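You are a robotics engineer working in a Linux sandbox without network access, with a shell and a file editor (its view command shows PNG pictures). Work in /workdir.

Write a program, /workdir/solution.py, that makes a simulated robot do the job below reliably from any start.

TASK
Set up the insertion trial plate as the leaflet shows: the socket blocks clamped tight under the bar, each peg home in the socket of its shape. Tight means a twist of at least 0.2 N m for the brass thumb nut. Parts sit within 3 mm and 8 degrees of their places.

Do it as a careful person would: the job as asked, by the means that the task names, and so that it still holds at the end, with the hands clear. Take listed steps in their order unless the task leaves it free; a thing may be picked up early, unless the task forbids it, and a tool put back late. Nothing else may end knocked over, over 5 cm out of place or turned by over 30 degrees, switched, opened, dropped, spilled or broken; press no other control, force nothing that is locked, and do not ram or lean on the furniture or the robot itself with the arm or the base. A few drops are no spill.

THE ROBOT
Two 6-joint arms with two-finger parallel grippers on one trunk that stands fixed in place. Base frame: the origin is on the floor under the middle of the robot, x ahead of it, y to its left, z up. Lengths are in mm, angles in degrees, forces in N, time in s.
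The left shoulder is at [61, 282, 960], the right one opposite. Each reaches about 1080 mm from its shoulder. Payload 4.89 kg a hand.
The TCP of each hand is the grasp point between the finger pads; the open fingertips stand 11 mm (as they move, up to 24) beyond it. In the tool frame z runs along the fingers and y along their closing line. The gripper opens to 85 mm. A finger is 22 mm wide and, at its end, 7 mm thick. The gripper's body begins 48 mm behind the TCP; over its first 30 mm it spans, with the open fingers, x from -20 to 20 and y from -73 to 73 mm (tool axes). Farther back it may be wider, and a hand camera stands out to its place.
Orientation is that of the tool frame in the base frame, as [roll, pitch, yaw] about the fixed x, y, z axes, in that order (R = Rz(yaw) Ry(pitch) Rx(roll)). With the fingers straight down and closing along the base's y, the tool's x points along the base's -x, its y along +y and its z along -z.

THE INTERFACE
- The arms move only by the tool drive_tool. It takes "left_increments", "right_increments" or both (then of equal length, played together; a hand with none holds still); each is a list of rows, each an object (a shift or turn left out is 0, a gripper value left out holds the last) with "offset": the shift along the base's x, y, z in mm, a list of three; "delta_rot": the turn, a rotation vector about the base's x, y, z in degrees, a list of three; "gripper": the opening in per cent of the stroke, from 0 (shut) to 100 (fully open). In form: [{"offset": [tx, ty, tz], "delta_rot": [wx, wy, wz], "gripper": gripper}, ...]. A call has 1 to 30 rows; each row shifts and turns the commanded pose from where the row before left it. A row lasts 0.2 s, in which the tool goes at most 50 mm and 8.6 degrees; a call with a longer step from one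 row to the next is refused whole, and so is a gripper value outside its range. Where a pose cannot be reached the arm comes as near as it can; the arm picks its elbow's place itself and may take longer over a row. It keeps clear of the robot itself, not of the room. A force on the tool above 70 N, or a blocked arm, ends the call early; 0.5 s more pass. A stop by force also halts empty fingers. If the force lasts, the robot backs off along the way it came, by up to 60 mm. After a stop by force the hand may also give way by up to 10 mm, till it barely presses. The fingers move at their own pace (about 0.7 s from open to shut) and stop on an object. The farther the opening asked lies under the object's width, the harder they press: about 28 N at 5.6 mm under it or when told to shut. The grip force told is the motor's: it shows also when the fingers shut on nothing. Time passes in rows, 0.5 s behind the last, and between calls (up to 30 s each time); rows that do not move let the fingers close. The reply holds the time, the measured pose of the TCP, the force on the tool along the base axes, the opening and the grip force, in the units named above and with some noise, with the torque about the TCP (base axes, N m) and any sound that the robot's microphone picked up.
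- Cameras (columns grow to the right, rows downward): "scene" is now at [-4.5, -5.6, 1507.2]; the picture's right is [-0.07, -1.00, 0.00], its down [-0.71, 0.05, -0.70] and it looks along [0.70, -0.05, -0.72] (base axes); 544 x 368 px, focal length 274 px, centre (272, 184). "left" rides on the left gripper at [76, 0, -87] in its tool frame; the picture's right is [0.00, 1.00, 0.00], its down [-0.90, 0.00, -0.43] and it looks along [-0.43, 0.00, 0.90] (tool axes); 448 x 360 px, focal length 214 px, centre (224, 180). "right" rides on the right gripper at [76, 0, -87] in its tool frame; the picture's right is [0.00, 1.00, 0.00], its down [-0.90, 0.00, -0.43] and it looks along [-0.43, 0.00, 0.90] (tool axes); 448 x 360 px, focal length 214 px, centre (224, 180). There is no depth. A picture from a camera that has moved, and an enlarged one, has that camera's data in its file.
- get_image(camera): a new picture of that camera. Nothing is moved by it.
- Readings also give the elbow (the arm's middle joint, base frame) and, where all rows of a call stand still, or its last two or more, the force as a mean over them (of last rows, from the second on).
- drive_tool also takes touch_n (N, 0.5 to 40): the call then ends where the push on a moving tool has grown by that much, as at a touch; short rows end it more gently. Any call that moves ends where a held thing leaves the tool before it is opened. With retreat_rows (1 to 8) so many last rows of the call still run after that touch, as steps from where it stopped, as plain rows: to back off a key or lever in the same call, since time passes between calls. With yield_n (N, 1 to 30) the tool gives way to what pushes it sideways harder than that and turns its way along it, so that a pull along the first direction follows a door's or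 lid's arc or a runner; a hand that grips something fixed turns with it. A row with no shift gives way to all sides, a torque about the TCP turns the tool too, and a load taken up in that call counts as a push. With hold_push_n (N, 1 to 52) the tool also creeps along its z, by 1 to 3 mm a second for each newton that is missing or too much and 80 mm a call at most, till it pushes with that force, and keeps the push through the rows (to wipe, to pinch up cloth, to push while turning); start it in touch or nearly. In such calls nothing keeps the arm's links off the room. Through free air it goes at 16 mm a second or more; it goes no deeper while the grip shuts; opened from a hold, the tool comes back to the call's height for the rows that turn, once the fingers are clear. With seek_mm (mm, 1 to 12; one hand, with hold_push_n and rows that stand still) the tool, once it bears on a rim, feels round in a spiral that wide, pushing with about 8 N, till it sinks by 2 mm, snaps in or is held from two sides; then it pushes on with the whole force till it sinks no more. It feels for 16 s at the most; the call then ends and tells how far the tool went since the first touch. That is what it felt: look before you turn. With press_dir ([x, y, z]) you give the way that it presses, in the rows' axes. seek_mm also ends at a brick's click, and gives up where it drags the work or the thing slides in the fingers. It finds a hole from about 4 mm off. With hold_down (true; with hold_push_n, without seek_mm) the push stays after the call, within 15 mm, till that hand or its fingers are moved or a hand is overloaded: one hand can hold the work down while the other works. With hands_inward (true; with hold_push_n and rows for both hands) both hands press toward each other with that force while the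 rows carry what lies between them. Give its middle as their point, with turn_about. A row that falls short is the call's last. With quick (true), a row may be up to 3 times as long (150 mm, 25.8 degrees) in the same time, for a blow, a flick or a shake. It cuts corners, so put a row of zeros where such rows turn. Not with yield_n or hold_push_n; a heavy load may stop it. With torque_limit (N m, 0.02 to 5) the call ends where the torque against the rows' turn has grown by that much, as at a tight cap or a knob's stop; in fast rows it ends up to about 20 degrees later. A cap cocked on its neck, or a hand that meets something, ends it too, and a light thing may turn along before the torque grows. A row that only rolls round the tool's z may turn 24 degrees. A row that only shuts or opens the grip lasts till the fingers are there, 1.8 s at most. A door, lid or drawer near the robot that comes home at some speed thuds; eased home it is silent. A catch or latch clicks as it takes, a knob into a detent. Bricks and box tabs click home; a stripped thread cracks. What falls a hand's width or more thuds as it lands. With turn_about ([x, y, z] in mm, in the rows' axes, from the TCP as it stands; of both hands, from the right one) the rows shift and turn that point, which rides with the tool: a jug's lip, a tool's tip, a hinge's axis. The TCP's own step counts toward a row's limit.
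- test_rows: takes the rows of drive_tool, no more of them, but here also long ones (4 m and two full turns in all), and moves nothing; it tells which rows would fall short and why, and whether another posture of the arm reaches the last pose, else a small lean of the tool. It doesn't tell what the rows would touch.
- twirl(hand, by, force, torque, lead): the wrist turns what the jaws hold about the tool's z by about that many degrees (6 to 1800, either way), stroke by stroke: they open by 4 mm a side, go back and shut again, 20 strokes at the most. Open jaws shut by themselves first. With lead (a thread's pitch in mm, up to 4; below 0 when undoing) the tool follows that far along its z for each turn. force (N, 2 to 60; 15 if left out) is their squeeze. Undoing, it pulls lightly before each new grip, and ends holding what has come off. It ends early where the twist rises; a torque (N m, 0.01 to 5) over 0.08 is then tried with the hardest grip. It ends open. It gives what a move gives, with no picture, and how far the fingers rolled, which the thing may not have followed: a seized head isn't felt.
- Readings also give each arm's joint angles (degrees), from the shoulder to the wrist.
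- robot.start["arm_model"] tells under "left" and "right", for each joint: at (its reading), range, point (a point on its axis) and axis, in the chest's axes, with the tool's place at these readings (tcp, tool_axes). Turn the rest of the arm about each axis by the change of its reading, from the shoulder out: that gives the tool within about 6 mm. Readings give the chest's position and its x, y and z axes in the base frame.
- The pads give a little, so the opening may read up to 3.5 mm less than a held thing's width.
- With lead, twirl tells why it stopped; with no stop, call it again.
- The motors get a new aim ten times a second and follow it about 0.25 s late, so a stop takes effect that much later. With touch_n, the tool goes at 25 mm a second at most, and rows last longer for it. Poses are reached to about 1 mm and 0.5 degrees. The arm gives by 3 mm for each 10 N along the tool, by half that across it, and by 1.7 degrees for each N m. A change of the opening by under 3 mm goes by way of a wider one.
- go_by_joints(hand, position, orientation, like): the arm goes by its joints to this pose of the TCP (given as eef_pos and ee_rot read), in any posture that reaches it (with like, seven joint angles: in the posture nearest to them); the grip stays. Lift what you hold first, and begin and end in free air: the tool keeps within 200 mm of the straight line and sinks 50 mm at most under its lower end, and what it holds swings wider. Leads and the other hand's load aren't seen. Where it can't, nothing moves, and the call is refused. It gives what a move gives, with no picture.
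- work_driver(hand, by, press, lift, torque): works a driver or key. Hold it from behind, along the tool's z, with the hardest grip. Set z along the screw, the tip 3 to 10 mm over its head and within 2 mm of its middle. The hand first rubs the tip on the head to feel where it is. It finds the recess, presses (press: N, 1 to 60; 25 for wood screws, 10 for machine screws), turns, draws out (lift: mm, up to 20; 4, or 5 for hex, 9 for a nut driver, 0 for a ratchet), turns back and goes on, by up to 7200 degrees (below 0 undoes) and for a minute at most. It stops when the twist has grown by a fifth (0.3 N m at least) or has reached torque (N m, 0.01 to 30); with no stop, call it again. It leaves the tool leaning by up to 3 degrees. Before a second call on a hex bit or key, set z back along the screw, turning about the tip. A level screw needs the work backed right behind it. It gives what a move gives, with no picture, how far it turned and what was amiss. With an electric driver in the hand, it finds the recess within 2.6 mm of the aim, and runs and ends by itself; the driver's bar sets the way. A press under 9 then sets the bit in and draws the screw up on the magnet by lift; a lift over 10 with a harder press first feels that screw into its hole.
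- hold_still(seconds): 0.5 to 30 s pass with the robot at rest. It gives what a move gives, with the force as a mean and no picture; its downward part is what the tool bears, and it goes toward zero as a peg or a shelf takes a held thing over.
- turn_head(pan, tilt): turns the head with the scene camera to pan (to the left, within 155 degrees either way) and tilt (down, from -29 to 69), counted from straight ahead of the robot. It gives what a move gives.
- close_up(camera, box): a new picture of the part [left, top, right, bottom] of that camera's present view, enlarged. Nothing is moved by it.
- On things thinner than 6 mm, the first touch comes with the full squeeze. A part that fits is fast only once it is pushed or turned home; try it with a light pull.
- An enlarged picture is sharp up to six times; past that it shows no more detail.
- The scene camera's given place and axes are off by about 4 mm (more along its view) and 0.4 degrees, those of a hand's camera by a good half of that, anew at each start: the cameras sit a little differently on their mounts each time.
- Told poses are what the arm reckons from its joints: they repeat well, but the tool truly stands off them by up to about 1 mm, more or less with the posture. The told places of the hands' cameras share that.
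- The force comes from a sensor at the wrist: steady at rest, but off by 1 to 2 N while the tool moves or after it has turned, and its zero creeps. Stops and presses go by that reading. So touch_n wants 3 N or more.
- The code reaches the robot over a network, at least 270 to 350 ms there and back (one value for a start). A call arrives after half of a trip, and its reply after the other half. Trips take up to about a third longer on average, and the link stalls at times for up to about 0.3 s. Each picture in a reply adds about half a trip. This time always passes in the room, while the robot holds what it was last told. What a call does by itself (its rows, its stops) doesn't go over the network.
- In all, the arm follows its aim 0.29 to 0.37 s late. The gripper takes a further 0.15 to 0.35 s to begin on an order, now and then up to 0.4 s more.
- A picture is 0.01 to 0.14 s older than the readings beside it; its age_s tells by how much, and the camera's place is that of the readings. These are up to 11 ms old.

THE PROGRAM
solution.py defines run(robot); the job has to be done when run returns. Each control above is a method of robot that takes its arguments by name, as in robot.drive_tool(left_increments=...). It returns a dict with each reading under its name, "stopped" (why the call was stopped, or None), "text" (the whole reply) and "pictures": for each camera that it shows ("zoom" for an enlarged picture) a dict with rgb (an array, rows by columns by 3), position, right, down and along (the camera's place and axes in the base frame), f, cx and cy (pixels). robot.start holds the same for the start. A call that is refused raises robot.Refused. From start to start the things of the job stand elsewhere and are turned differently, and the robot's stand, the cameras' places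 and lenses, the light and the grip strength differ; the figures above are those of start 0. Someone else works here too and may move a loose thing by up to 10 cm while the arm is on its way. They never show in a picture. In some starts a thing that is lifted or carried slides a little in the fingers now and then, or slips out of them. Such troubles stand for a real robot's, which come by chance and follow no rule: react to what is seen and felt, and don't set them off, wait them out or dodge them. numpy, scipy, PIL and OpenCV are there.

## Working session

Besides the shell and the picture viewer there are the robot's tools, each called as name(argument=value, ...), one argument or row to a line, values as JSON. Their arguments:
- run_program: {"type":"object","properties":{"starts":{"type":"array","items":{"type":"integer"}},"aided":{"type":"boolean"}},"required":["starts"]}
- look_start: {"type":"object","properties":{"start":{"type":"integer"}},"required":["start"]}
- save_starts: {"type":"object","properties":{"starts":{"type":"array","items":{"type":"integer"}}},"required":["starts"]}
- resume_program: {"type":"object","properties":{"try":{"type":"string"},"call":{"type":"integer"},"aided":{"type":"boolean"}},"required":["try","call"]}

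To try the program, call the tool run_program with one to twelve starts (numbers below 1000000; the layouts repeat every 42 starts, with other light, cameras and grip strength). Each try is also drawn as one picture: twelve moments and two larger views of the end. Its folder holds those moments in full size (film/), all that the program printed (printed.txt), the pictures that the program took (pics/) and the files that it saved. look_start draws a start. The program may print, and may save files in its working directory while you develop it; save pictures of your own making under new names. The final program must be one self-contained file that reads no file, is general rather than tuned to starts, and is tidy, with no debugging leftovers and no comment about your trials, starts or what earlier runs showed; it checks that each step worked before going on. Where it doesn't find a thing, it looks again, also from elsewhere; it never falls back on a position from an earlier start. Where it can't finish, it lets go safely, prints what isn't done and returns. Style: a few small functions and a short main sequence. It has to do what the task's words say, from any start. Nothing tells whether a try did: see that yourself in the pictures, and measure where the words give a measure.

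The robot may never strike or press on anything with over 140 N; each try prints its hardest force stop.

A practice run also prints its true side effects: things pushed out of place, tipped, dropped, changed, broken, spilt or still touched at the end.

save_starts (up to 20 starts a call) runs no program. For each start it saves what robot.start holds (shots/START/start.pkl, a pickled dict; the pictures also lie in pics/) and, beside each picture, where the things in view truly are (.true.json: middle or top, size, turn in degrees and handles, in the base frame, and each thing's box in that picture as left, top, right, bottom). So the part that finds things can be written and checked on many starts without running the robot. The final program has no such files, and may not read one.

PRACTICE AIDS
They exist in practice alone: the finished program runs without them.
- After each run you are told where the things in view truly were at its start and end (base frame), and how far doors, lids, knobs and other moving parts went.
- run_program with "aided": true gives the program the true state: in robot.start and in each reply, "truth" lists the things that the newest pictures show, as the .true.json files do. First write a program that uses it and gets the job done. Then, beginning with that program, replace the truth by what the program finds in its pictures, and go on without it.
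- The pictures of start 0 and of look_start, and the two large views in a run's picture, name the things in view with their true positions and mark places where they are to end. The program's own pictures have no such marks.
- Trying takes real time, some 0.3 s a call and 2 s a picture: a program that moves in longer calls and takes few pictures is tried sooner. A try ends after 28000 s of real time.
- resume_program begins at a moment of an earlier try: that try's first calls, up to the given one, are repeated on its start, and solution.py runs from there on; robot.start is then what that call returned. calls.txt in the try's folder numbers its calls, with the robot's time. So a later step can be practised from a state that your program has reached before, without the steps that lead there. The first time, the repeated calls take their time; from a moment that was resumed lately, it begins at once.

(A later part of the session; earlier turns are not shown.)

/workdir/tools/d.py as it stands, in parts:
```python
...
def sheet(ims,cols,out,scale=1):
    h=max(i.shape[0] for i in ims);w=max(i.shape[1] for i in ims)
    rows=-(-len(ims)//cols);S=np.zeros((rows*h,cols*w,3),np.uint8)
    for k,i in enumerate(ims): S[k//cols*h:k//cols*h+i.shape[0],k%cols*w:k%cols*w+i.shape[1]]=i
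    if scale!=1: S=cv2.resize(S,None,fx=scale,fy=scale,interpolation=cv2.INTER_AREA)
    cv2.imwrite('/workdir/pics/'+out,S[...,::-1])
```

View /workdir/runs/020_start46/film.png

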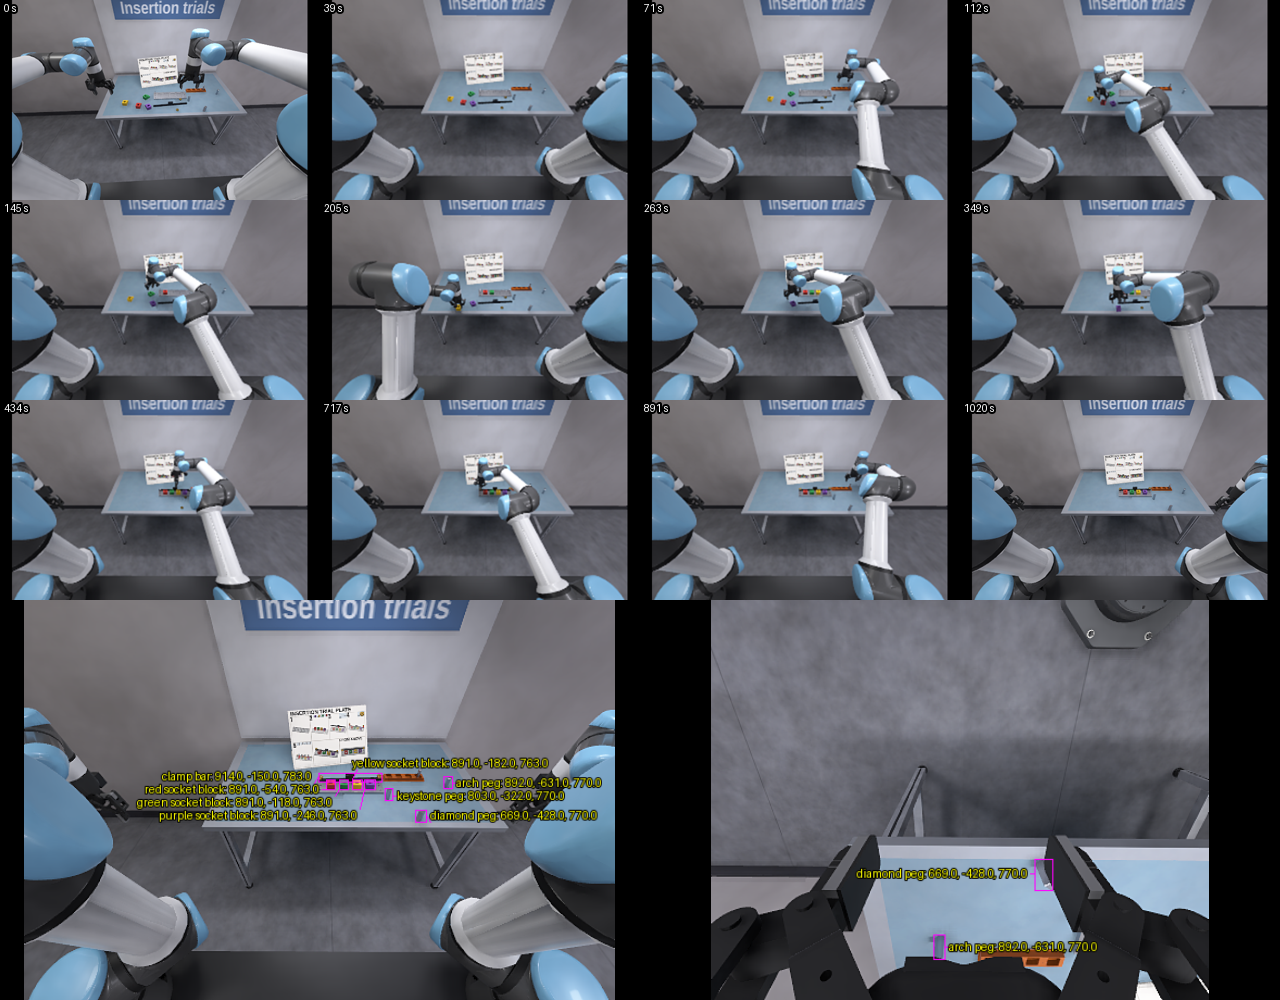

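```bash
cd /workdir && sed -n 236,352p runs/020_start46/dev.txt | cut -c1-200
```

```text
left nut right lean [  0.38 -12.     0.  ] to [914.17  -4.33 772.03] True
  #194 t457 drive_tool {} [909.6  -6.5 863. ] F [-0.2 -1.1 -2. ] o 24.8
   [89] fit nut 0.43 [913.66  -3.73 831.86] [-0.23  0.08 29.85] d [-0.15 -0.05 -0.41] [-0.17  0.13  0.  ]
   [90] fit nut 0.45 [913.02  -4.1  832.43] [-0.37  0.65 29.85] d [-0.8  -0.43  0.15] [-0.45  0.65 -0.  ]
  #196 t461 drive_tool {'touch_n': 7} [909.8  -7.4 825.9] F [0.5 0.8 0.2] o 24.8
   [91] fit nut 0.53 [913.6   -4.95 794.91] [-0.33  0.19 29.84] d [-0.17 -0.09  0.16] [-0.12  0.08  0.  ]
   [92] fit nut 0.53 [913.42  -5.04 795.07] [-0.36  0.31 29.85] d [-0.35 -0.19  0.32] [-0.18  0.18  0.  ]
   [93] fit plate 0.47 [ 887.08 -149.73  751.94] [-0.05 -0.09 -0.21] d [ 0.33  0.54 -0.17] [-0.   -0.   -0.03]
  #198 t465 drive_tool {'touch_n': 8} [910.6  -6.3 809.2] F [-2.4  0.  -0.3] o 24.5
  #199 t467 drive_tool {'hold_push_n': 10, 'press_dir': [0, 0, -1]} [910.6  -6.3 809.1] F [-6.9 -1.6  9.5] o 24.5
  inserted left nut [ 0.18 -0.02  0.11] [-6.9 -1.6  9.5]
  #200 t469 drive_tool {} [910.6  -6.3 809.1] F [-0.6 -0.5 -0.7] o 34.7
  #201 t471 drive_tool {} [911.2  -6.2 850.8] F [ 0.3  0.7 -1.5] o 34.7
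  #202 t473 drive_tool {} [911.2  -6.2 850.8] F [ 0.   0.3 -1.6] o 85.2
   [94] settle nut 0.49 [914.23  -4.1  777.93] [-0.07 -0.06 29.82] d [0.06 0.23 0.  ] [-0.01  0.01  0.  ]
  #204 t478 drive_tool {} [ 688.2 -195.3  843. ] F [0.4 0.  0.3] o 85.2
   [95] find nut 0.45 [ 688.07 -194.99  740.  ] [ 0.01  0.02 -0.  ] 
  #206 t481 drive_tool {} [ 688.2 -194.8  843.1] F [-0.2 -0.1 -0.4] o 35.3
  #207 t484 drive_tool {'touch_n': 7} [ 688.9 -195.4  800.1] F [ 0.7 -0.7  0.9] o 35.3
   [96] settle nut 0.43 [ 688.25 -195.04  740.  ] [0.01 0.03 0.  ] d [ 0.18 -0.04  0.  ] [-0.    0.02  0.  ]
  #209 t487 drive_tool {'touch_n': 7} [ 688.  -195.4  767.1] F [-0.4  0.5 -0.7] o 35.3
  #210 t489 drive_tool {} [ 688.  -195.4  767.2] F [-0.5  0.6 -0.5] o 25.1
right nut right lean [ 0.1 -0.1  0. ] to [ 913.27 -296.33  772.28] True
  #211 t492 drive_tool {} [ 912.8 -296.2  858.4] F [-0.4  0.9 -0.9] o 25.1
   [97] fit nut 0.52 [ 912.79 -296.1   831.63] [ 0.05 -0.06 -0.38] d [0.5  0.07 0.51] [-0.02 -0.17  0.  ]
   [98] fit nut 0.56 [ 911.91 -296.12  832.51] [ 0.01  1.47 -0.37] d [-0.38  0.05  1.39] [-0.05  1.36  0.  ]
  #213 t496 drive_tool {'touch_n': 7} [ 913.6 -296.3  821.7] F [ 0.4 -1.   0.7] o 25.1
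   [99] fit nut 0.52 [ 913.38 -296.3   795.29] [-0.51  0.59 -0.36] d [-0.26  0.    0.28] [-0.04  0.63 -0.  ]
   [100] fit nut 0.52 [ 912.39 -296.34  796.26] [-0.51  1.86 -0.36] d [-1.25 -0.03  1.25] [-0.04  1.9  -0.01]
   [101] fit plate 0.60 [ 887.01 -150.22  752.18] [-0.05 -0.08 -0.08] d [0.26 0.04 0.06] [-0.01  0.    0.1 ]
  #215 t499 drive_tool {'touch_n': 8} [ 913.6 -296.4  804.6] F [-2.2  0.3 -0.5] o 25.1
  #216 t502 drive_tool {'hold_push_n': 10, 'press_dir': [0, 0, -1]} [ 913.7 -296.4  804.2] F [-3.9  0.8  9.1] o 25.1
  inserted right nut [ 0.4  -0.09 -0.8 ] [-3.9  0.8  9.1]
  #217 t504 drive_tool {} [ 913.7 -296.4  804.2] F [-0.8  1.  -1.1] o 34.7
  #218 t506 drive_tool {} [ 913.3 -296.4  848.7] F [-0.2  0.8 -1.4] o 34.7
  #219 t508 drive_tool {} [ 913.3 -296.4  848.7] F [-0.6  0.7 -1.3] o 85.2
   [102] settle nut 0.42 [ 913.52 -296.55  778.18] [-0.05 -0.09 -0.18] d [ 0.25 -0.22  0.01] [ 0.   -0.01 -0.  ]
  #221 t512 drive_tool {} [908.9  -6.4 847.4] F [ 0.3  0.4 -1.7] o 85.2
  #222 t514 drive_tool {} [908.9  -6.5 847.8] F [-0.1  0.5 -1.4] o 35.3
  #223 t516 drive_tool {'touch_n': 7} [911.7  -5.5 834.7] F [0.6 0.6 0.8] o 35.3
   [103] settle nut 0.50 [913.94  -4.2  777.95] [-0.07 -0.08 29.82] d [-0.29 -0.11  0.02] [ 0.   -0.02 -0.  ]
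  #225 t519 drive_tool {'touch_n': 7} [911.4  -5.2 809.4] F [-0.3 -0.6  0.6] o 35.3
  nut lean 8
  #226 t576 twirl {'hand': 'right', 'by': 720.0, 'torque': 0.1, 'lead': 1.0} [911.4  -5.4 809.4] F [-0.3  0.3 -0.8] o 37.5
      ['fingers rolled: 720.0', 'strokes: 6']
  #227 t644 twirl {'hand': 'right', 'by': 720.0, 'torque': 0.1, 'lead': 1.0} [911.5  -6.8 815.1] F [-0.8 -0.7 -0.4] o 0.0 STOP: the grip shut on nothing
      ['fingers rolled: 671.0', 'strokes: 6', 'stopped: the grip shut on nothing']
MISHAP the right hand was stopped: the grip shut on nothing
  #228 t648 drive_tool {} [ 909.6 -633.7  855.5] F [-0.1  0.1 -0.6] o 0.0
  #229 t650 drive_tool {} [ 909.7 -633.7  855.6] F [ 0.1  1.1 -0.6] o 85.2
   [104] settle arch 0.57 [ 891.7  -631.42  740.02] [-0.06  0.15 50.71] d [-0.11  0.11  0.01] [-0.03  0.03 -0.02]
  #231 t654 drive_tool {} [ 966.4 -508.9  847.3] F [-1.2 -0.7 -0.6] o 85.2
   [105] settle oval 0.55 [ 958.58 -509.89  744.02] [ -0.03   0.02 139.3 ] d [-0.26  0.17  0.01] [-0.   -0.    0.12]
  #233 t657 drive_tool {} [ 685.5 -428.5  847.1] F [-0.1 -0.3 -0.2] o 85.2
   [106] settle diamond 0.58 [ 668.67 -428.42  740.01] [-0.01  0.1  89.11] d [0.21 0.12 0.  ] [-0.01  0.01  0.06]
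  #235 t661 drive_tool {} [ 820.7 -323.3  846.3] F [-0.9 -0.2 -0.7] o 85.2
   [107] settle keystone 0.48 [ 803.18 -322.78  740.03] [ -0.14   0.   -88.35] d [-0.06  0.13  0.01] [-0.02  0.03  0.07]
  #237 t665 drive_tool {} [908.2  -7.2 848. ] F [-1.  -0.2 -0.7] o 85.2
  #238 t666 drive_tool {} [908.2  -7.2 848. ] F [-1.2 -0.3 -0.4] o 34.7
  #239 t668 drive_tool {'touch_n': 7} [910.8  -5.  832.4] F [0.  0.  0.5] o 34.7
   [108] settle nut 0.39 [912.61  -4.23 775.94] [-0.07 -0.08 29.82] d [-1.34 -0.02 -0.01] [ 0.01  0.01 -0.  ]
  #241 t672 drive_tool {'touch_n': 7} [909.9  -6.  807.6] F [-0.4  0.4 -0.3] o 34.7
  nut lean 8
  #242 t717 twirl {'hand': 'right', 'by': 720.0, 'torque': 0.1, 'lead': 1.0} [907.1  -6.4 813.2] F [ 0.3 -0.3  0.2] o 0.0 STOP: the grip shut on nothing
      ['fingers rolled: 434.0', 'strokes: 4', 'stopped: the grip shut on nothing']
MISHAP the right hand was stopped: the grip shut on nothing
  #243 t722 drive_tool {} [ 909.8 -633.7  856.6] F [-0.1  0.5 -0.6] o 0.0
  #244 t724 drive_tool {} [ 909.9 -633.4  856.6] F [-0.2  0.2 -0.5] o 84.9
   [109] settle arch 0.62 [ 891.64 -631.41  740.02] [-0.07  0.18 50.57] d [-0.06  0.02  0.01] [-0.02  0.02 -0.14]
  #246 t727 drive_tool {} [ 965.5 -509.2  847.2] F [-0.7  0.  -1.1] o 84.9
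   [110] settle oval 0.54 [ 958.53 -510.03  744.03] [ -0.04   0.02 139.28] d [-0.05 -0.14  0.01] [-0.   -0.   -0.02]
  #248 t731 drive_tool {} [ 685.7 -428.5  847.2] F [ 0.2 -0.6 -0.7] o 84.9
   [111] settle diamond 0.60 [ 668.7  -428.73  740.02] [ 0.    0.12 89.08] d [ 0.02 -0.32  0.01] [-0.    0.02 -0.03]
  #250 t734 drive_tool {} [ 819.9 -322.   846.4] F [-0.2  0.  -0.6] o 84.9
   [112] settle keystone 0.47 [ 803.11 -322.68  740.03] [ -0.16   0.   -88.31] d [-0.07  0.1   0.01] [-0.01  0.02  0.04]
  #252 t738 drive_tool {} [905.3  -8.3 846.5] F [-1.  -0.4 -1.7] o 84.9
  #253 t740 drive_tool {} [905.3  -8.4 846.7] F [-0.8 -0.8 -1.3] o 35.3
  #254 t742 drive_tool {'touch_n': 7} [909.9  -5.4 832.6] F [0.9 0.5 0.9] o 35.3
   [113] settle nut 0.35 [912.1   -4.12 775.94] [-0.06 -0.07 29.82] d [-0.5  0.1 -0. ] [0.   0.01 0.  ]
  #256 t745 drive_tool {'touch_n': 7} [909.5  -5.4 806.5] F [-0.2  0.2 -0.4] o 35.3
  nut lean 7
  #257 t801 twirl {'hand': 'right', 'by': 720.0, 'torque': 0.1, 'lead': 1.0} [910.9  -5.7 812.2] F [-0.7  0.2 -1.2] o 0.0 STOP: the grip shut on nothing
      ['fingers rolled: 557.0', 'strokes: 5', 'stopped: the grip shut on nothing']
MISHAP the right hand was stopped: the grip shut on nothing
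  #258 t806 drive_tool {} [ 909.9 -634.   855.8] F [-0.2  0.  -0.9] o 0.0
  #259 t808 drive_tool {} [ 909.9 -633.9  855.8] F [-1.   0.  -0.7] o 85.2
   [114] settle arch 0.60 [ 891.78 -631.72  740.03] [-0.09  0.2  50.79] d [ 0.14 -0.32  0.01] [-0.02  0.01  0.22]
  #261 t811 drive_tool {} [ 965.5 -508.5  846.7] F [-0.3 -0.7  0. ] o 85.2
   [115] settle oval 0.58 [ 958.76 -509.83  744.04] [ -0.05   0.03 139.12] d [0.23 0.2  0.01] [-0.01 -0.01 -0.16]
  #263 t815 drive_tool {} [ 685.2 -429.5  847. ] F [-0.6 -0.7  0. ] o 85.2
   [116] settle diamond 0.56 [ 668.47 -428.57  740.03] [-0.    0.12 89.02] d [-0.23  0.17  0.  ] [-0.01 -0.   -0.06]
  #265 t818 drive_tool {} [ 820.7 -322.3  846.9] F [-1.2 -0.6 -0.2] o 85.2
   [117] settle keystone 0.45 [ 803.09 -322.77  740.04] [ -0.18   0.02 -88.31] d [-0.02 -0.09  0.01] [-0.    0.02 -0.  ]
  #267 t822 drive_tool {} [904.9  -7.5 846.6] F [-0.8 -0.3  0. ] o 85.2
  #268 t824 drive_tool {} [905.   -8.1 847.2] F [-0.6  0.   0.3] o 35.3
  #269 t826 drive_tool {'touch_n': 7} [909.6  -5.4 832.7] F [ 1.   0.8 -0.1] o 35.3
   [118] settle nut 0.40 [910.58  -4.21 775.93] [-0.05 -0.06 29.82] d [-1.52 -0.08 -0.01] [0.   0.01 0.  ]
  #271 t829 drive_tool {'touch_n': 7} [909.3  -5.4 807. ] F [-1.1 -0.3  0.4] o 35.3
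  nut lean 7
  #272 t831 twirl {'hand': 'right', 'by': 720.0, 'torque': 0.1, 'lead': 1.0} [910.2  -7.4 812. ] F [-1.1 -0.3  0. ] o 0.0 STOP: the grip shut on nothing
      ['fingers rolled: 0.0', 'strokes: 0', 'stopped: the grip shut on nothing']
MISHAP the right hand was stopped: the grip shut on nothing
  #273 t836 drive_tool {} [ 910.8 -634.1  855.8] F [-0.8 -0.7 -0.3] o 0.0
  #274 t838 drive_tool {} [ 910.9 -633.5  855.5] F [-1.  -0.4 -0.8] o 84.9
   [119] settle arch 0.58 [ 891.51 -631.62  740.04] [-0.1   0.22 50.67] d [-0.27  0.1   0.01] [-0.01  0.01 -0.12]
  #276 t841 drive_tool {} [ 966.  -508.4  847.3] F [ 0.2 -0.4 -0.3] o 84.9
   [120] settle oval 0.56 [ 958.75 -509.96  744.04] [ -0.06   0.03 139.09] d [-0.01 -0.13  0.01] [-0.01 -0.01 -0.04]
  #278 t845 drive_tool {} [ 685.8 -429.5  846. ] F [-0.7 -0.3 -0.1] o 84.9
   [121] settle diamond 0.58 [ 668.6  -428.66  740.03] [ 0.    0.13 89.09] d [ 0.13 -0.09  0.  ] [0.   0.01 0.07]
  #280 t848 drive_tool {} [ 820.6 -322.2  847.6] F [-1.3 -0.9  0. ] o 84.9
   [122] settle keystone 0.46 [ 803.   -322.86  740.05] [ -0.19   0.03 -88.29] d [-0.09 -0.09  0.01] [-0.    0.02  0.03]
  #282 t852 drive_tool {} [913.6 -13.3 853.1] F [-0.7 -0.6  0.1] o 84.9
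   [123] settle nut 0.40 [910.51  -4.62 775.92] [-0.05 -0.06 29.82] d [-0.08 -0.41 -0.01] [-0.    0.01 -0.  ]
  #284 t857 drive_tool {} [908.   -6.7 844.4] F [-0.9  0.1 -1.5] o 84.9
   [124] find nut 0.14 [917.48   0.62 752.01] [-0.05 -0.06 29.82] 
MISHAP the left nut isn't where it was
  #286 t863 drive_tool {} [ 911.4 -633.6  847.5] F [-0.4 -1.2  0. ] o 84.9
```

```bash
cd /workdir && sed -n 62,100p runs/020_start51/dev.txt | cut -c1-220; echo ======; sed -n 148,180p runs/020_start44/dev.txt | cut -c1-220
```

```text
leaflet [1158.76    1.25  816.06]
red block [923.98 200.53 756.99]
green block [714.71 418.52 756.98]
yellow block [1012.33  376.56  756.98]
purple block [785.98 212.28 756.98]
bar [728.31  -1.96 759.97]
left nut [ 866.58 -175.72  747.5 ]
right nut [ 775.24 -157.63  747.5 ]
arch peg [777.74 -86.81 770.  ]
oval peg [ 793.64 -385.94  774.01]
keystone peg [793.22  40.72 770.  ]
diamond peg [880.86  40.25 775.98]
  #51 t145 drive_tool {} [914.1 202.6 843.9] F [ 0.3 -0.2  0.1] o 85.3
   [34] find red 0.54 [912.83 202.2  740.01] [  0.01  -0.01 -97.72] 
  #53 t147 drive_tool {} [914.1 202.3 844. ] F [ 0.  -0.3  0.1] o 50.3
  #54 t150 drive_tool {'touch_n': 7} [912.1 202.4 806.5] F [0.2 0.6 0.2] o 50.3
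   [35] settle red 0.51 [913.01 202.26 740.01] [ -0.05   0.06 -97.74] d [0.18 0.06 0.01] [ 0.01  0.08 -0.01]
  #56 t154 drive_tool {'touch_n': 7} [913.5 202.3 774.7] F [0.2 0.  0.5] o 50.3
  #57 t156 drive_tool {} [913.5 202.3 774.8] F [-0.1  0.   0.4] o 40.1
red block left lean [-0.01 -0.1   0.  ] to [609. 200. 740.] True
  #58 t160 drive_tool {} [608.7 199.7 866.4] F [ 0.3 -0.1 -1.3] o 40.1
   [36] fit red 0.48 [608.37 199.59 830.44] [ -0.91   0.53 -90.21] d [-0.23  0.03 -0.54] [ 0.08  0.54 -0.17]
   [37] fit red 0.48 [608.42 199.59 830.36] [ -0.91   0.53 -90.2 ] d [-0.18  0.03 -0.62] [ 0.08  0.54 -0.16]
  #60 t165 drive_tool {'touch_n': 7} [608.7 199.7 784.8] F [-0.2  0.5 -1.2] o 40.1
   [38] fit red 0.53 [608.43 199.65 748.89] [  0.17   0.19 -90.28] d [-0.13 -0.04  0.07] [-0.06 -0.01 -0.06]
   [39] fit red 0.53 [608.43 199.65 748.88] [  0.17   0.19 -90.28] d [-0.13 -0.04  0.07] [-0.06 -0.01 -0.06]
  #62 t168 drive_tool {'touch_n': 5} [608.4 199.7 774.9] F [-0.6 -0.2 -1.7] o 40.1 STOP: stopped in row 7 (left hand): the force on the tool changed by as much as was asked; the commanded pose now lies on the row's line,
  #63 t170 drive_tool {} [608.5 199.7 775. ] F [ 0.  -0.6  0.1] o 50.7
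  #63 heard thud
  #64 t172 drive_tool {} [608.7 199.6 852.7] F [ 0.  -0.1 -0.6] o 50.7
  #65 t174 drive_tool {} [608.7 199.6 852.7] F [ 0.1  0.3 -0.6] o 85.3
   [40] find red 0.07 [620.13 195.52 740.  ] [-0.    0.   92.29] 
MISHAP the red block isn't where it was
  #67 t178 drive_tool {} [ 430.6  590.2 1020.7] F [0.3 0.2 0. ] o 85.3
  #68 t183 drive_tool {} [ 811.1 -386.3  846.3] F [-0.3  0.   0.3] o 85.3
   [41] settle oval 0.52 [ 793.52 -386.1   744.01] [  0.   -0.  143.7] d [-0.12 -0.17  0.01] [-0.    0.   -0.23]
  #70 t186 drive_tool {} [ 874.6 -175.5  847. ] F [-0.5 -0.3  0.3] o 85.3
   [42] settle nut 0.47 [ 866.68 -175.73  740.  ] [0. 0. 0.] d [ 0.11 -0.01  0.  ] [ 0. -0.  0.]
  #72 t189 drive_tool {} [ 783.2 -156.9  846.9] F [0.2 0.1 0.6] o 85.3
======
  #111 t272 drive_tool {} [678.4 170.8 845.7] F [-0.3  0.8  0.1] o 85.2
   [58] find bar 0.47 [680.26 172.34 740.06] [   0.05    0.1  -116.  ] 
  #113 t276 drive_tool {} [678.5 170.6 845.6] F [-0.3  1.2 -0.4] o 23.9
  #114 t278 drive_tool {'touch_n': 7} [678.7 170.7 819.5] F [-0.2  0.4  0. ] o 23.9
   [59] settle bar 0.48 [680.03 171.69 740.06] [ 0.09 -0.04 64.08] d [-0.22 -0.65  0.  ] [0.   0.   0.08]
  #116 t282 drive_tool {'touch_n': 7} [679.6 170.3 788.6] F [-0.3 -0.8  0.3] o 23.9
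  #117 t284 drive_tool {} [679.6 170.3 788.6] F [ 0.3 -0.6  0.1] o 15.2
bar left lean [ 7.16 -3.57  0.  ] to [863.51 100.29 759.83] True
  #118 t287 drive_tool {} [863.7  98.5 879.1] F [ 0.  -1.2 -1.3] o 15.2
   [60] fit bar 0.37 [863.15 100.43 831.09] [ 0.72 -0.11 90.16] d [ 0.01  0.38 -0.29] [ 0.33  0.   -0.14]
   [61] fit bar 0.39 [863.15 101.12 830.61] [ 1.5  -0.87 90.15] d [ 0.01  1.08 -0.78] [ 1.31  0.02 -0.14]
  #120 t297 drive_tool {'touch_n': 7} [863.8  98.6 842.3] F [ 0.1  0.  -2.4] o 14.9
   [62] fit bar 0.38 [863.24 100.46 794.3 ] [ 0.43  0.24 90.17] d [ 0.05 -0.12  0.83] [-0.43  0.02  0.02]
   [63] fit bar 0.39 [863.26 100.96 792.51] [ 1.57 -0.76 90.17] d [ 0.06  0.38 -0.97] [0.94 0.11 0.02]
   [64] fit plate 0.54 [836.88  99.24 750.65] [0.19 0.11 0.  ] d [ 0.39 -1.04 -1.24] [-0.02 -0.01 -0.07]
  #122 t311 drive_tool {'touch_n': 8} [864.   97.6 808.4] F [-0.3  1.1  3.8] o 14.9
  #123 t313 drive_tool {'hold_push_n': 10, 'press_dir': [0, 0, -1]} [864.   97.5 808.3] F [-0.9  1.3  7.6] o 14.9
  inserted bar [0.08 0.79 2.96] [-0.9  1.3  7.6]
  #124 t330 drive_tool {'hold_push_n': 10, 'press_dir': [0, 0, -1], 'seek_mm': 3} [862.8  99.8 808.4] F [ 4.5 -2.4  6.1] o 15.2
      ["left joints allow a turn about the tool's z of: [100.0, -240.0]", 'the left tool went since the first touch: [-1.3, 2.1, -0.4]']
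  inserted bar [-1.12  3.09  3.06] [ 4.5 -2.4  6.1]
MISHAP the bar didn't go in
  #125 t335 drive_tool {} [621.1 320.8 874.2] F [ 2.2 -4.3 -1.5] o 15.2
   [65] fit bar 0.40 [618.77 319.8  826.67] [  -1.73   -1.27 -179.09] d [0.14 0.04 0.64] [ 0.03  0.83 -0.12]
   [66] fit bar 0.42 [618.74 319.75 823.89] [  -3.83   -1.46 -179.03] d [ 0.11 -0.01 -2.14] [-0.11  2.16 -0.1 ]
  #127 t350 drive_tool {'touch_n': 7} [620.9 320.6 795.7] F [ 0.1 -0.4 -2.1] o 14.9
   [67] fit bar 0.47 [619.39 320.61 748.32] [  -0.04    0.27 -179.55] d [-0.08  0.07 -0.32] [-0.01  0.29  0.06]
   [68] fit bar 0.47 [620.08 320.66 745.34] [  -1.14    0.28 -179.6 ] d [ 0.6   0.12 -3.3 ] [-0.01  0.99  0.01]
  #129 t361 drive_tool {'touch_n': 5} [620.7 320.6 788.3] F [-0.4  0.3 -1. ] o 14.9 STOP: stopped in row 6 (left hand): the force on the tool changed by as much as was asked; the commanded pose now lies on the row's line
  #130 t362 drive_tool {} [620.8 320.6 788.2] F [-0.5  0.  -0.2] o 25.1
  #131 t364 drive_tool {} [621.  320.4 856.9] F [ 0.1  0.2 -0.3] o 25.1
  #132 t366 drive_tool {} [620.9 320.4 857. ] F [ 0.1  0.5 -0.2] o 84.9
   [69] find bar 0.57 [619.44 320.6  740.  ] [-0.01  0.05 -0.01] 
```

```bash
cd /workdir && sed -n 22,140p runs/020_start47/dev.txt | grep -v "drive_tool {}" | cut -c1-170
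```

```text
   [7] find holder 0.47 [ 776.04 -440.93  739.99] [ 0.02  0.02 80.3 ] 
   [8] find nut 0.47 [ 692.84 -350.69  740.  ] [0.   0.01 0.  ] 
   [9] find nut 0.48 [ 671.12 -228.15  740.  ] [0.   0.01 0.  ] 
   [10] find arch 0.61 [ 851.78 -275.29  740.01] [  0.04  -0.   170.33] 
   [11] find oval 0.34 [ 853.66 -273.19  740.  ] [ 0.02 -0.   57.39] 
   [12] find keystone 0.41 [ 852.73 -273.83  740.  ] [ 0.01 -0.02 92.89] 
   [13] find diamond 0.38 [ 851.86 -274.46  740.  ] [ 0.   0.  38.3] 
   [14] find arch 0.00 [1083. -302.  740.] [0. 0. 0.] 
   [15] find oval 0.00 [1083. -302.  740.] [0. 0. 0.] 
   [16] find keystone 0.00 [1083. -302.  740.] [0. 0. 0.] 
   [17] find diamond 0.00 [1083. -302.  740.] [0. 0. 0.] 
   [18] find arch 0.40 [ 761.   -512.53  744.  ] [ 0.01 -0.   39.15] 
   [19] find oval 0.63 [ 762.73 -514.81  744.  ] [  0.03  -0.01 130.52] 
   [20] find keystone 0.26 [ 753.11 -533.64  744.  ] [ -0.     0.   -94.24] 
   [21] find diamond 0.25 [ 763.18 -515.66  744.  ] [ -0.01   0.04 135.31] 
   [22] find arch 0.00 [1077. -431.  740.] [0. 0. 0.] 
   [23] find oval 0.00 [1077. -431.  740.] [0. 0. 0.] 
   [24] find keystone 0.00 [1077. -431.  740.] [0. 0. 0.] 
   [25] find diamond 0.00 [1077. -431.  740.] [0. 0. 0.] 
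   [26] find arch 0.41 [ 736.81 -137.52  740.  ] [ -0.01  -0.   -27.74] 
   [27] find oval 0.19 [ 738.49 -136.56  740.  ] [ -0.01   0.01 170.96] 
   [28] find keystone 0.36 [ 735.88 -138.98  740.  ] [  0.01  -0.04 154.94] 
   [29] find diamond 0.53 [ 736.19 -138.86  740.  ] [ 0.02 -0.01 11.59] 
   [30] find arch 0.21 [796.96  51.16 752.  ] [ -0.01   0.01 -90.49] 
   [31] find oval 0.17 [800.08  51.04 752.  ] [ -0.    -0.01 154.13] 
   [32] find keystone 0.27 [796.72  50.72 752.  ] [ 0.   -0.   -3.05] 
   [33] find diamond 0.23 [796.23  50.78 752.  ] [ -0.     0.   141.16] 
   [34] find arch 0.26 [1043.96  -87.81  740.  ] [0.02 0.   0.33] 
   [35] find oval 0.25 [1044.68  -86.4   740.  ] [-0.   -0.01 43.2 ] 
   [36] find keystone 0.27 [1043.17  -88.98  740.  ] [ 0.02 -0.01 74.03] 
   [37] find diamond 0.19 [1040.27  -88.93  740.  ] [  0.02  -0.03 143.64] 
   [38] find arch 0.29 [ 842.29 -252.95  752.  ] [  -0.01    0.01 -100.04] 
   [39] find oval 0.26 [ 840.78 -253.9   752.  ] [   0.     -0.01 -178.84] 
   [40] find keystone 0.30 [ 842.79 -255.28  752.  ] [  0.01   0.04 166.93] 
   [41] find diamond 0.30 [ 838.13 -252.37  752.  ] [-0.   -0.   24.38] 
plate [ 836.83 -100.77  763.31]
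peg holder [ 776.04 -440.93  748.99]
leaflet [ 994.91 -403.5   816.06]
red block [723.45 159.45 757.  ]
green block [894.47 159.36 756.99]
yellow block [739.43 -31.54 757.01]
purple block [669.71 331.46 756.99]
bar [944.25 -68.76 759.89]
left nut [ 692.84 -350.69  747.5 ]
right nut [ 671.12 -228.15  747.5 ]
arch peg [ 852.5  -274.57  770.01]
oval peg [ 762.74 -514.82  774.  ]
keystone peg [ 840.98 -255.83  782.  ]
diamond peg [ 736.19 -138.87  770.  ]
   [42] find arch 0.51 [ 852.27 -275.23  740.01] [ -0.01  -0.01 167.29] 
  #58 t155 drive_tool {'touch_n': 7} [ 849.  -289.7  839.9] F [ 0.4 -0.2  0. ] o 27.3
   [43] settle arch 0.56 [ 851.96 -275.5   740.  ] [ -0.    -0.02 170.63] d [-0.31 -0.27 -0.  ] [0.01 0.01 3.34]
  #60 t158 drive_tool {'touch_n': 7} [ 848.9 -290.1  806.3] F [-0.1  0.1  0.2] o 27.3
arch peg right lean [37.5  -6.17  0.  ] to [620. 220. 740.] True
   [44] fit arch 0.38 [620.71 220.07 832.48] [ -0.61  -0.52 150.29] d [ 0.41 -0.13  0.19] [ 0.26 -0.49  0.  ]
   [45] fit arch 0.37 [622.75 223.54 829.05] [  0.36   3.03 150.24] d [ 2.45  3.35 -3.25] [-2.08  0.87 -0.02]
  #64 t170 drive_tool {'touch_n': 7} [612.5 207.5 816. ] F [ 0.5 -0.4 -0.8] o 17.2
   [46] fit arch 0.41 [620.3  219.86 749.42] [  0.01  -0.03 149.83] d [-0.09 -0.15 -0.01] [-0.14  0.01  0.01]
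   [47] fit arch 0.41 [620.31 219.85 749.36] [  0.09   0.24 149.83] d [-0.08 -0.16 -0.07] [-0.32  0.11  0.01]
  #66 t173 drive_tool {'touch_n': 5} [612.7 208.  806.3] F [ 0.5  0.9 -0.1] o 17.2 STOP: stopped in row 7 (right hand): the force on the tool changed by as much as was as
   [48] find arch 0.56 [620.51 219.82 740.  ] [  0.07  -0.03 153.87] 
   [49] find keystone 0.20 [ 837.47 -248.97  752.  ] [  -0.02   -0.04 -178.82] 
MISHAP the keystone peg isn't where it was
   [50] settle oval 0.61 [ 762.95 -514.83  744.  ] [  0.04  -0.01 129.79] d [ 0.22 -0.02  0.  ] [ 0.    0.01 -0.73]
   [51] settle nut 0.46 [ 692.68 -350.62  740.  ] [ 0.    0.01 -0.  ] d [-0.16  0.06 -0.  ] [-0.    0.01 -0.  ]
   [52] settle keystone 0.39 [ 843.39 -253.15  752.  ] [  0.01   0.05 173.84] d [0.61 2.12 0.  ] [-0.   -0.    6.92]
   [53] settle nut 0.46 [ 671.33 -228.14  740.  ] [0.   0.02 0.  ] d [0.21 0.   0.  ] [0.   0.01 0.  ]
   [54] settle diamond 0.54 [ 735.94 -138.86  740.  ] [ 0.03 -0.02 10.93] d [-0.26  0.01 -0.  ] [ 0.01 -0.01 -0.66]
   [55] settle bar 0.38 [944.46 -69.04 739.97] [ -0.24  -0.05 100.67] d [ 0.2  -0.27 -0.01] [-0.04 -0.09 -0.  ]
   [56] settle yellow 0.53 [728.83 -31.81 740.02] [ -0.03   0.02 -87.36] d [0.39 0.25 0.01] [-0.01  0.02 -0.04]
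   [57] settle green 0.56 [904.82 155.28 739.97] [ 0.02 -0.08 67.72] d [ 0.19  0.1  -0.02] [ 0.03 -0.03  0.13]
   [58] settle red 0.58 [716.91 168.47 740.01] [  -0.01    0.12 -144.93] d [-0.24  0.01  0.01] [0.05 0.03 0.08]
   [59] settle arch 0.57 [619.5  222.06 740.01] [  0.07  -0.03 150.34] d [-1.    2.24  0.01] [-0.01  0.   -3.53]
   [60] settle purple 0.58 [664.32 341.07 739.99] [  -0.1     0.02 -152.27] d [-0.27 -0.12 -0.01] [-0.    0.04 -0.05]
   [61] find keystone 0.27 [ 836.76 -250.11  752.  ] [  -0.     -0.06 -179.74] 
   [62] find keystone 0.36 [ 837.22 -252.12  752.01] [ 0.05 -0.   -6.29] 
   [63] find keystone 0.24 [ 835.46 -251.08  752.01] [  0.     0.08 179.09] 
MISHAP the keystone peg isn't where it was
   [64] settle oval 0.61 [ 762.95 -514.69  744.01] [  0.05  -0.01 129.82] d [0.   0.13 0.  ] [0.01 0.01 0.03]
   [65] settle nut 0.46 [ 692.94 -350.56  740.  ] [ 0.    0.02 -0.  ] d [ 0.26  0.06 -0.  ] [ 0.    0.01 -0.  ]
```

```bash
cd /workdir && sed -n 386,432p runs/020_start52/dev.txt | cut -c1-190; sed -n 146,166p runs/020_start46/dev.txt | cut -c1-190
```

```text
  inserted arch peg [0.21 0.21 0.68] [0.7 0.4 7. ]
  #288 t1131 drive_tool {} [828.7 196.3 817.4] F [ 0.  -0.2 -0.6] o 27.3
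  #289 t1133 drive_tool {} [828.2 196.4 851.2] F [ 0.1  0.1 -0.5] o 27.3
  #290 t1135 drive_tool {} [828.2 196.4 851.3] F [ 0.3 -0.1 -0.7] o 85.3
   [134] settle arch 0.62 [828.61 195.79 753.61] [ -0.27  -0.01 -90.16] d [-0.12 -0.28  0.  ] [ 0.01 -0.02 -0.23]
  #292 t1142 drive_tool {} [ 751.  -254.6  846.7] F [-0.3 -0.8 -0.1] o 85.3
   [135] find oval 0.60 [ 754.47 -256.67  744.  ] [  0.02   0.05 126.74] 
  #294 t1146 drive_tool {} [ 751.  -254.5  846.6] F [-0.1 -0.7 -0.4] o 21.6
  #295 t1147 drive_tool {'touch_n': 7} [ 752.4 -253.6  837.6] F [-0.5  0.1  0.3] o 21.6
   [136] settle oval 0.57 [ 754.78 -256.97  743.99] [  0.03   0.05 127.18] d [ 0.3  -0.3  -0.01] [0.01 0.01 0.44]
  #297 t1151 drive_tool {'touch_n': 7} [ 752.4 -253.9  807.1] F [-0.1  0.   0.6] o 21.6
  #298 t1153 drive_tool {} [ 752.3 -253.9  807.1] F [0.  0.3 0.1] o 12.0
oval peg left lean [-13.41 -10.12   0.  ] to [829.09 131.47 753.81] True
  #299 t1155 drive_tool {} [ 773.1 -147.2  894.9] F [-0.6 -2.   0.4] o 0.0 STOP: stopped in row 7 (left hand): the held thing left the tool; the commanded pose is now the measured one
MISHAP the left arm was stopped: stopped in row 7 (left hand): the held thing left the tool; the commanded pose is now the measured one
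  #300 t1161 drive_tool {} [ 429.5  591.  1019.5] F [ 0.4  1.  -0.6] o 0.0
  #301 t1166 drive_tool {} [ 772.4 -256.8  854.3] F [ 0.4  0.  -0.6] o 37.6
  #302 t1168 drive_tool {} [ 772.5 -257.2  854.5] F [ 0.2 -0.1 -1. ] o 84.8
   [137] settle oval 0.09 [ 754.62 -257.67  743.99] [  0.03   0.06 125.84] d [-0.16 -0.7   0.  ] [-0.01 -0.   -1.34]
  #304 t1171 drive_tool {} [ 898.  -113.4  846.9] F [ 0.1 -0.4 -1.2] o 84.8
   [138] settle keystone 0.64 [ 880.8  -114.38  739.98] [-0.06  0.06 89.03] d [ 0.3  -0.43 -0.01] [-0.02 -0.01 -0.01]
  #306 t1177 drive_tool {} [ 429.7 -589.1 1020.3] F [ 0.  -0.4 -1.2] o 84.8
  #307 t1182 drive_tool {} [785.3 133.4 856.1] F [ 0.4  0.7 -0.4] o 0.0
  #308 t1184 drive_tool {} [785.3 133.5 855.9] F [ 0.2  0.7 -0.2] o 84.8
   [139] settle diamond 0.45 [768.3  133.76 739.98] [ -0.02   0.02 120.85] d [ 0.32 -0.24 -0.  ] [-0.   -0.   -0.02]
  #310 t1190 drive_tool {} [ 429.5  589.1 1021.7] F [ 0.7  0.2 -0.5] o 84.8
  #316 t1200 drive_tool {} [848.  233.7 846.6] F [ 0.3  0.6 -0.8] o 84.8
   [140] find oval 0.36 [842.87 200.97 758.  ] [-90.     0.11  -0.11] 
  #318 t1206 drive_tool {} [ 430.7  588.9 1021.2] F [ 0.5  0.1 -0.9] o 84.8
  #319 t1211 drive_tool {} [855.3 -49.  846.5] F [ 0.   0.1 -0.8] o 84.8
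   [141] find oval 0.36 [842.39  -2.58 758.  ] [  -0.1   127.23 -127.23] 
  #321 t1218 drive_tool {} [ 430.1 -589.5 1020.2] F [ 0.2  0.  -1. ] o 84.8
  #322 t1223 drive_tool {} [814.9 114.5 846.8] F [ 0.1  0.8 -0.5] o 84.8
   [142] find oval 0.25 [782.53 134.02 740.  ] [ 0.01 -0.   83.37] 
  #324 t1229 drive_tool {} [ 429.5  589.4 1021.2] F [ 0.8  0.7 -0.9] o 84.8
  #325 t1234 drive_tool {} [824.3 -33.6 846.8] F [-0.1 -0.2 -0.9] o 84.8
   [143] find oval 0.38 [823.98  -1.25 758.  ] [  -1.   -126.83  126.83] 
  #327 t1238 drive_tool {} [822.6 -51.7 847.3] F [ 0.  -0.2 -0.7] o 84.8
   [144] find oval 0.39 [816.07 -62.82 758.  ] [-90.     0.78  -0.78] 
  #329 t1242 drive_tool {} [ 770.5 -234.2  846.9] F [-0.1  0.3 -0.5] o 84.8
   [145] find oval 0.32 [ 753.53 -225.7   750.  ] [ -18.86 -117.42  117.41] 
  #331 t1245 drive_tool {} [ 751.1 -251.8  847.7] F [ 0.5  0.  -0.6] o 84.8
   [146] find oval 0.44 [ 756.89 -227.92  750.  ] [  -6.48 -124.21  124.21] 
MISHAP no grasp takes the oval peg where it has to go
  #333 t1259 drive_tool {} [ 764.  -258.   847.5] F [-0.1 -0.2 -0.8] o 84.8
   [147] settle oval 0.54 [ 758.29 -228.27  750.  ] [  -8.84 -123.01  123.01] d [ 1.4  -0.35 -0.  ] [ 0.    0.   -2.25]
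  #335 t1263 drive_tool {} [ 898.5 -113.7  846.9] F [ 0.2 -0.2 -0.7] o 84.8
   [56] settle yellow 0.51 [ 879.8  -182.19  746.14] [  0.06  -0.14 -89.84] d [0.14 0.06 0.01] [-0.01 -0.04  0.33]
  #112 t263 drive_tool {} [727.9  59.2 842.3] F [ 0.6 -0.3 -1.9] o 85.2
   [57] find purple 0.59 [727.95  59.27 740.06] [ -0.02   0.04 -65.25] 
  #114 t265 drive_tool {} [728.   59.1 842.3] F [ 0.3 -0.4 -1.2] o 50.5
  #115 t268 drive_tool {'touch_n': 7} [728.   59.1 806.7] F [-0.1 -0.3  0.3] o 50.5
   [58] settle purple 0.60 [728.2   59.27 740.08] [ -0.04   0.04 -65.06] d [0.25 0.   0.03] [-0.02  0.01  0.19]
  #117 t271 drive_tool {'touch_n': 7} [728.1  59.2 774.7] F [ 0.2 -0.3  0.2] o 50.5
  #118 t274 drive_tool {} [727.7  59.2 773.7] F [-0.2 -0.3 -0.2] o 40.0
purple block right lean [-0.19 -0.31  0.  ] to [ 879.46 -246.25  746.19] True
  #119 t276 drive_tool {} [778.2 -40.6 867.7] F [ 0.5 -0.4 -0.3] o 0.0 STOP: stopped in row 8 (right hand): the held thing left the tool; the commanded pose is now the measured one
MISHAP the right arm was stopped: stopped in row 8 (right hand): the held thing left the tool; the commanded pose is now the measured one
  #120 t281 drive_tool {} [ 909.  -631.7  855.2] F [ 0.7 -0.1  0.5] o 0.0
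  #121 t283 drive_tool {} [ 909.2 -631.4  855.4] F [0.6 0.3 0.7] o 84.9
   [59] settle arch 0.60 [ 891.8  -631.53  740.01] [-0.05  0.11 50.73] d [0.03 0.28 0.01] [-0.05  0.05 -3.19]
  #123 t286 drive_tool {} [ 965.4 -508.6  846.9] F [0.7 0.  0.8] o 84.9
   [60] settle oval 0.55 [ 958.84 -510.05  744.01] [ -0.02   0.02 139.17] d [ 0.32 -0.03  0.01] [-0.01 -0.01 -0.13]
  #125 t290 drive_tool {} [ 686.6 -429.1  847.1] F [1.  0.2 0.4] o 84.9
   [61] settle diamond 0.59 [ 668.46 -428.54  740.01] [-0.    0.09 89.05] d [-0.24  0.1   0.01] [-0.02  0.02 -0.08]
  #127 t293 drive_tool {} [ 819.7 -322.3  847.3] F [0.5 0.3 0.1] o 84.9
   [62] settle keystone 0.47 [ 803.24 -322.91  740.02] [ -0.1   -0.01 -88.42] d [-0.04 -0.21  0.01] [-0.03  0.03 -0.08]
  #129 t296 drive_tool {} [ 833.  -246.5  846.5] F [-0.2 -0.8  0.6] o 84.9
```

```bash
cd /workdir
python - <<'E'
import sys; sys.path.insert(0,'tools')
from d import *
ims=[cv2.imread(f'runs/020_start52/d{n}.jpg')[...,::-1] for n in (140,143,145,146,147)]+[cv2.imread(f'runs/020_start47/d{n:03d}.jpg')[...,::-1] for n in (12,40,52,62)]
sheet(ims,3,'a.png')
E
for s in 84 85 86 87 88 89 90 91; do grep "DROP\|RESULT" runs/019_start$s/dev.txt | cut -c1-150 | paste - - | sed 's/RESULT [a-z]* [a-z]*//' | head -9; done | sed 's/DROP //' | cut -c1-190
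```

```text
oval peg [ 754. -355.  812.] [([785.0, -325.0, 746.0], 59.0, 90)]	 mishap no grasp takes the oval peg where it has to go
bar [ 724. -210.  814.] [([771.0, -160.0, 758.0], 129.0, 86)]	 no grasp takes the bar where it has to go
left nut [ 785. -106.  812.] [([801.0, -51.0, 760.0], -114.0, 0), ([654.0, -332.0, 747.0], 22.0, 0)]	 upright
diamond peg [833. -51. 810.] [([856.0, 6.0, 759.0], -20.0, 83)]	 stood
arch peg [796. 114. 827.] [([853.0, 86.0, 748.0], 123.0, 90)]	 mishap the left arm was stopped: stopped in row 3 (left hand): the held thing left the tool; the commanded pose is now the meas
purple block [775. -99. 823.] [([755.0, -150.0, 781.0], -165.0, 5)]	 mishap the purple block isn't where it was
keystone peg [700.  53. 824.] [([719.0, 40.0, 748.0], 111.0, 90)]	 stood
red block [754.  36. 830.] [([756.0, 28.0, 757.0], -17.0, 0)]	 upright
bar [761. 185. 830.] [([754.0, 119.0, 754.0], -57.0, 106)]	 the bar isn't where it was
keystone peg [801. -27. 813.] [([764.0, 7.0, 770.0], 60.0, 0)]	 upright
oval peg [723. 170. 811.] [([700.0, 190.0, 746.0], -146.0, 90)]	 mishap the left hand was stopped: stopped in row 6 (left hand): the force on the tool changed by as much as was asked; the co
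 mishap the left nut isn't where it should be	arch peg [810.  60. 818.] [([827.0, 175.0, 748.0], -150.0, 90)]
 stood	red block [794. -49. 832.] [([775.0, 4.0, 765.0], -177.0, 46)]
 mishap no grasp takes the red block where it has to go	yellow block [810.   3. 821.] [([1019.0, 62.0, 760.0], 105.0, 90)]
 mishap no grasp takes the yellow block where it has to go	diamond peg [ 660. -122.  829.] [([664.0, -150.0, 770.0], -90.0, 0)]
 upright	
yellow block [732. 273. 828.] [([745.0, 210.0, 771.0], -77.0, 90)]	 stood
oval peg [800.  92. 825.] [([799.0, 92.0, 782.0], -35.0, 0)]	 upright
 no grasp takes the bar where it has to go	keystone peg [ 638. -140.  807.] [([723.0, -99.0, 748.0], 146.0, 90)]
 stood	yellow block [ 642. -243.  824.] [([697.0, -232.0, 757.0], -86.0, 0)]
 upright	arch peg [815. -68. 827.] [([849.0, -104.0, 749.0], 101.0, 90)]
 mishap the arch peg isn't where it should be	left nut [791. 105. 822.] [([713.0, -12.0, 747.0], -24.0, 0), ([650.0, 11.0, 748.0], -44.0, 0)]
 upright	diamond peg [695. 159. 832.] [([655.0, 246.0, 748.0], 57.0, 90)]
 stood	
keystone peg [ 683. -286.  818.] [([673.0, -247.0, 748.0], 180.0, 90)]	 mishap the keystone peg isn't where it should be
red block [721.  -4. 815.] [([765.0, 32.0, 766.0], 35.0, 90)]	 mishap the fingers missed the red block
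left nut [661.  98. 810.] [([655.0, -164.0, 747.0], 14.0, 0), ([755.0, 113.0, 753.0], -94.0, 90)]	 stood
arch peg [ 797. -136.  816.] [([677.0, -121.0, 749.0], -90.0, 90)]	 mishap the arch peg isn't where it was
 mishap the right arm was stopped: stopped in row 8 (right hand): the held thing left the tool; the commanded pose is now the measured 	diamond peg [585. 244. 824.] [([649.0, 261.0, 770.0], 
 upright	red block [792.   3. 812.] [([753.0, 22.0, 758.0], -90.0, 138)]
 mishap the left hand was stopped: stopped in row 28 (left hand): the force on the tool changed by as much as was asked; the commanded	RESULT bar mishap no grasp takes the bar where it has t
arch peg [ 849. -160.  830.] [([793.0, -144.0, 770.0], 59.0, 0)]	 upright
keystone peg [ 766. -104.  809.] [([775.0, -55.0, 756.0], -91.0, 74)]	 upright
diamond peg [657. 101. 830.] [([700.0, 143.0, 770.0], -90.0, 0)]	 upright
purple block [719. -90. 831.] [([712.0, -102.0, 757.0], -15.0, 0)]	 upright
 no grasp takes the bar where it has to go	left nut [802. 121. 815.] [([688.0, -195.0, 747.0], 3.0, 0), ([809.0, 101.0, 748.0], 41.0, 180)]
 mishap the left nut isn't where it was	red block [ 728. -207.  826.] [([733.0, -218.0, 764.0], -80.0, 14)]
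 mishap the red block isn't where it should be	oval peg [670. 117. 826.] [([722.0, 111.0, 746.0], -103.0, 90)]
 mishap the oval peg isn't where it was	
 no grasp takes the bar where it has to go	green block [ 682. -245.  826.] [([695.0, -253.0, 766.0], 47.0, 18)]
 stood	left nut [726. -65. 821.] [([671.0, -228.0, 748.0], 39.0, 0), ([715.0, -65.0, 754.0], -2.0, 135)]
 mishap no grasp takes the left nut where it has to go	oval peg [815.  42. 812.] [([791.0, 103.0, 770.0], -30.0, 0)]
 upright	diamond peg [ 714. -137.  819.] [([761.0, -147.0, 770.0], 0.0, 0)]
 upright	RESULT keystone peg mishap the keystone peg isn't where it was
arch peg [693. 223. 818.] [([729.0, 267.0, 748.0], -73.0, 90)]	 stood
purple block [707.  36. 817.] [([721.0, 111.0, 764.0], 20.0, 15)]	 upright
red block [695. 175. 820.] [([748.0, 171.0, 760.0], -73.0, 90)]	 stood
left nut [735.  90. 824.] [([715.0, -314.0, 747.0], 13.0, 0), ([769.0, 138.0, 748.0], -157.0, 180)]	 stood
purple block [697.   7. 826.] [([732.0, -62.0, 757.0], -47.0, 0)]	 upright
 no grasp takes the bar where it has to go	oval peg [ 726. -112.  815.] [([731.0, -155.0, 748.0], 89.0, 94)]
 stood	keystone peg [716. 133. 813.] [([731.0, 154.0, 770.0], -4.0, 0)]
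 upright	arch peg [686.  23. 832.] [([714.0, 3.0, 748.0], -86.0, 90)]
 stood	diamond peg [ 690. -218.  828.] [([707.0, -217.0, 748.0], -160.0, 90)]
 stood	
 mishap no grasp takes the arch peg where it has to go	RESULT purple block mishap the purple block isn't where it should be
oval peg [758. -50. 827.] [([750.0, -115.0, 746.0], -42.0, 90)]	 stood
diamond peg [ 813. -239.  826.] [([728.0, -246.0, 748.0], 29.0, 90)]	 stood
 no grasp takes the bar where it has to go	left nut [673.  11. 832.] [([737.0, -57.0, 747.0], 43.0, 0), ([757.0, 9.0, 748.0], 16.0, 0)]
 upright	RESULT keystone peg mishap no grasp takes the keystone peg where it has to go
purple block [ 747. -160.  827.] [([747.0, -171.0, 757.0], -159.0, 0)]	 upright
```

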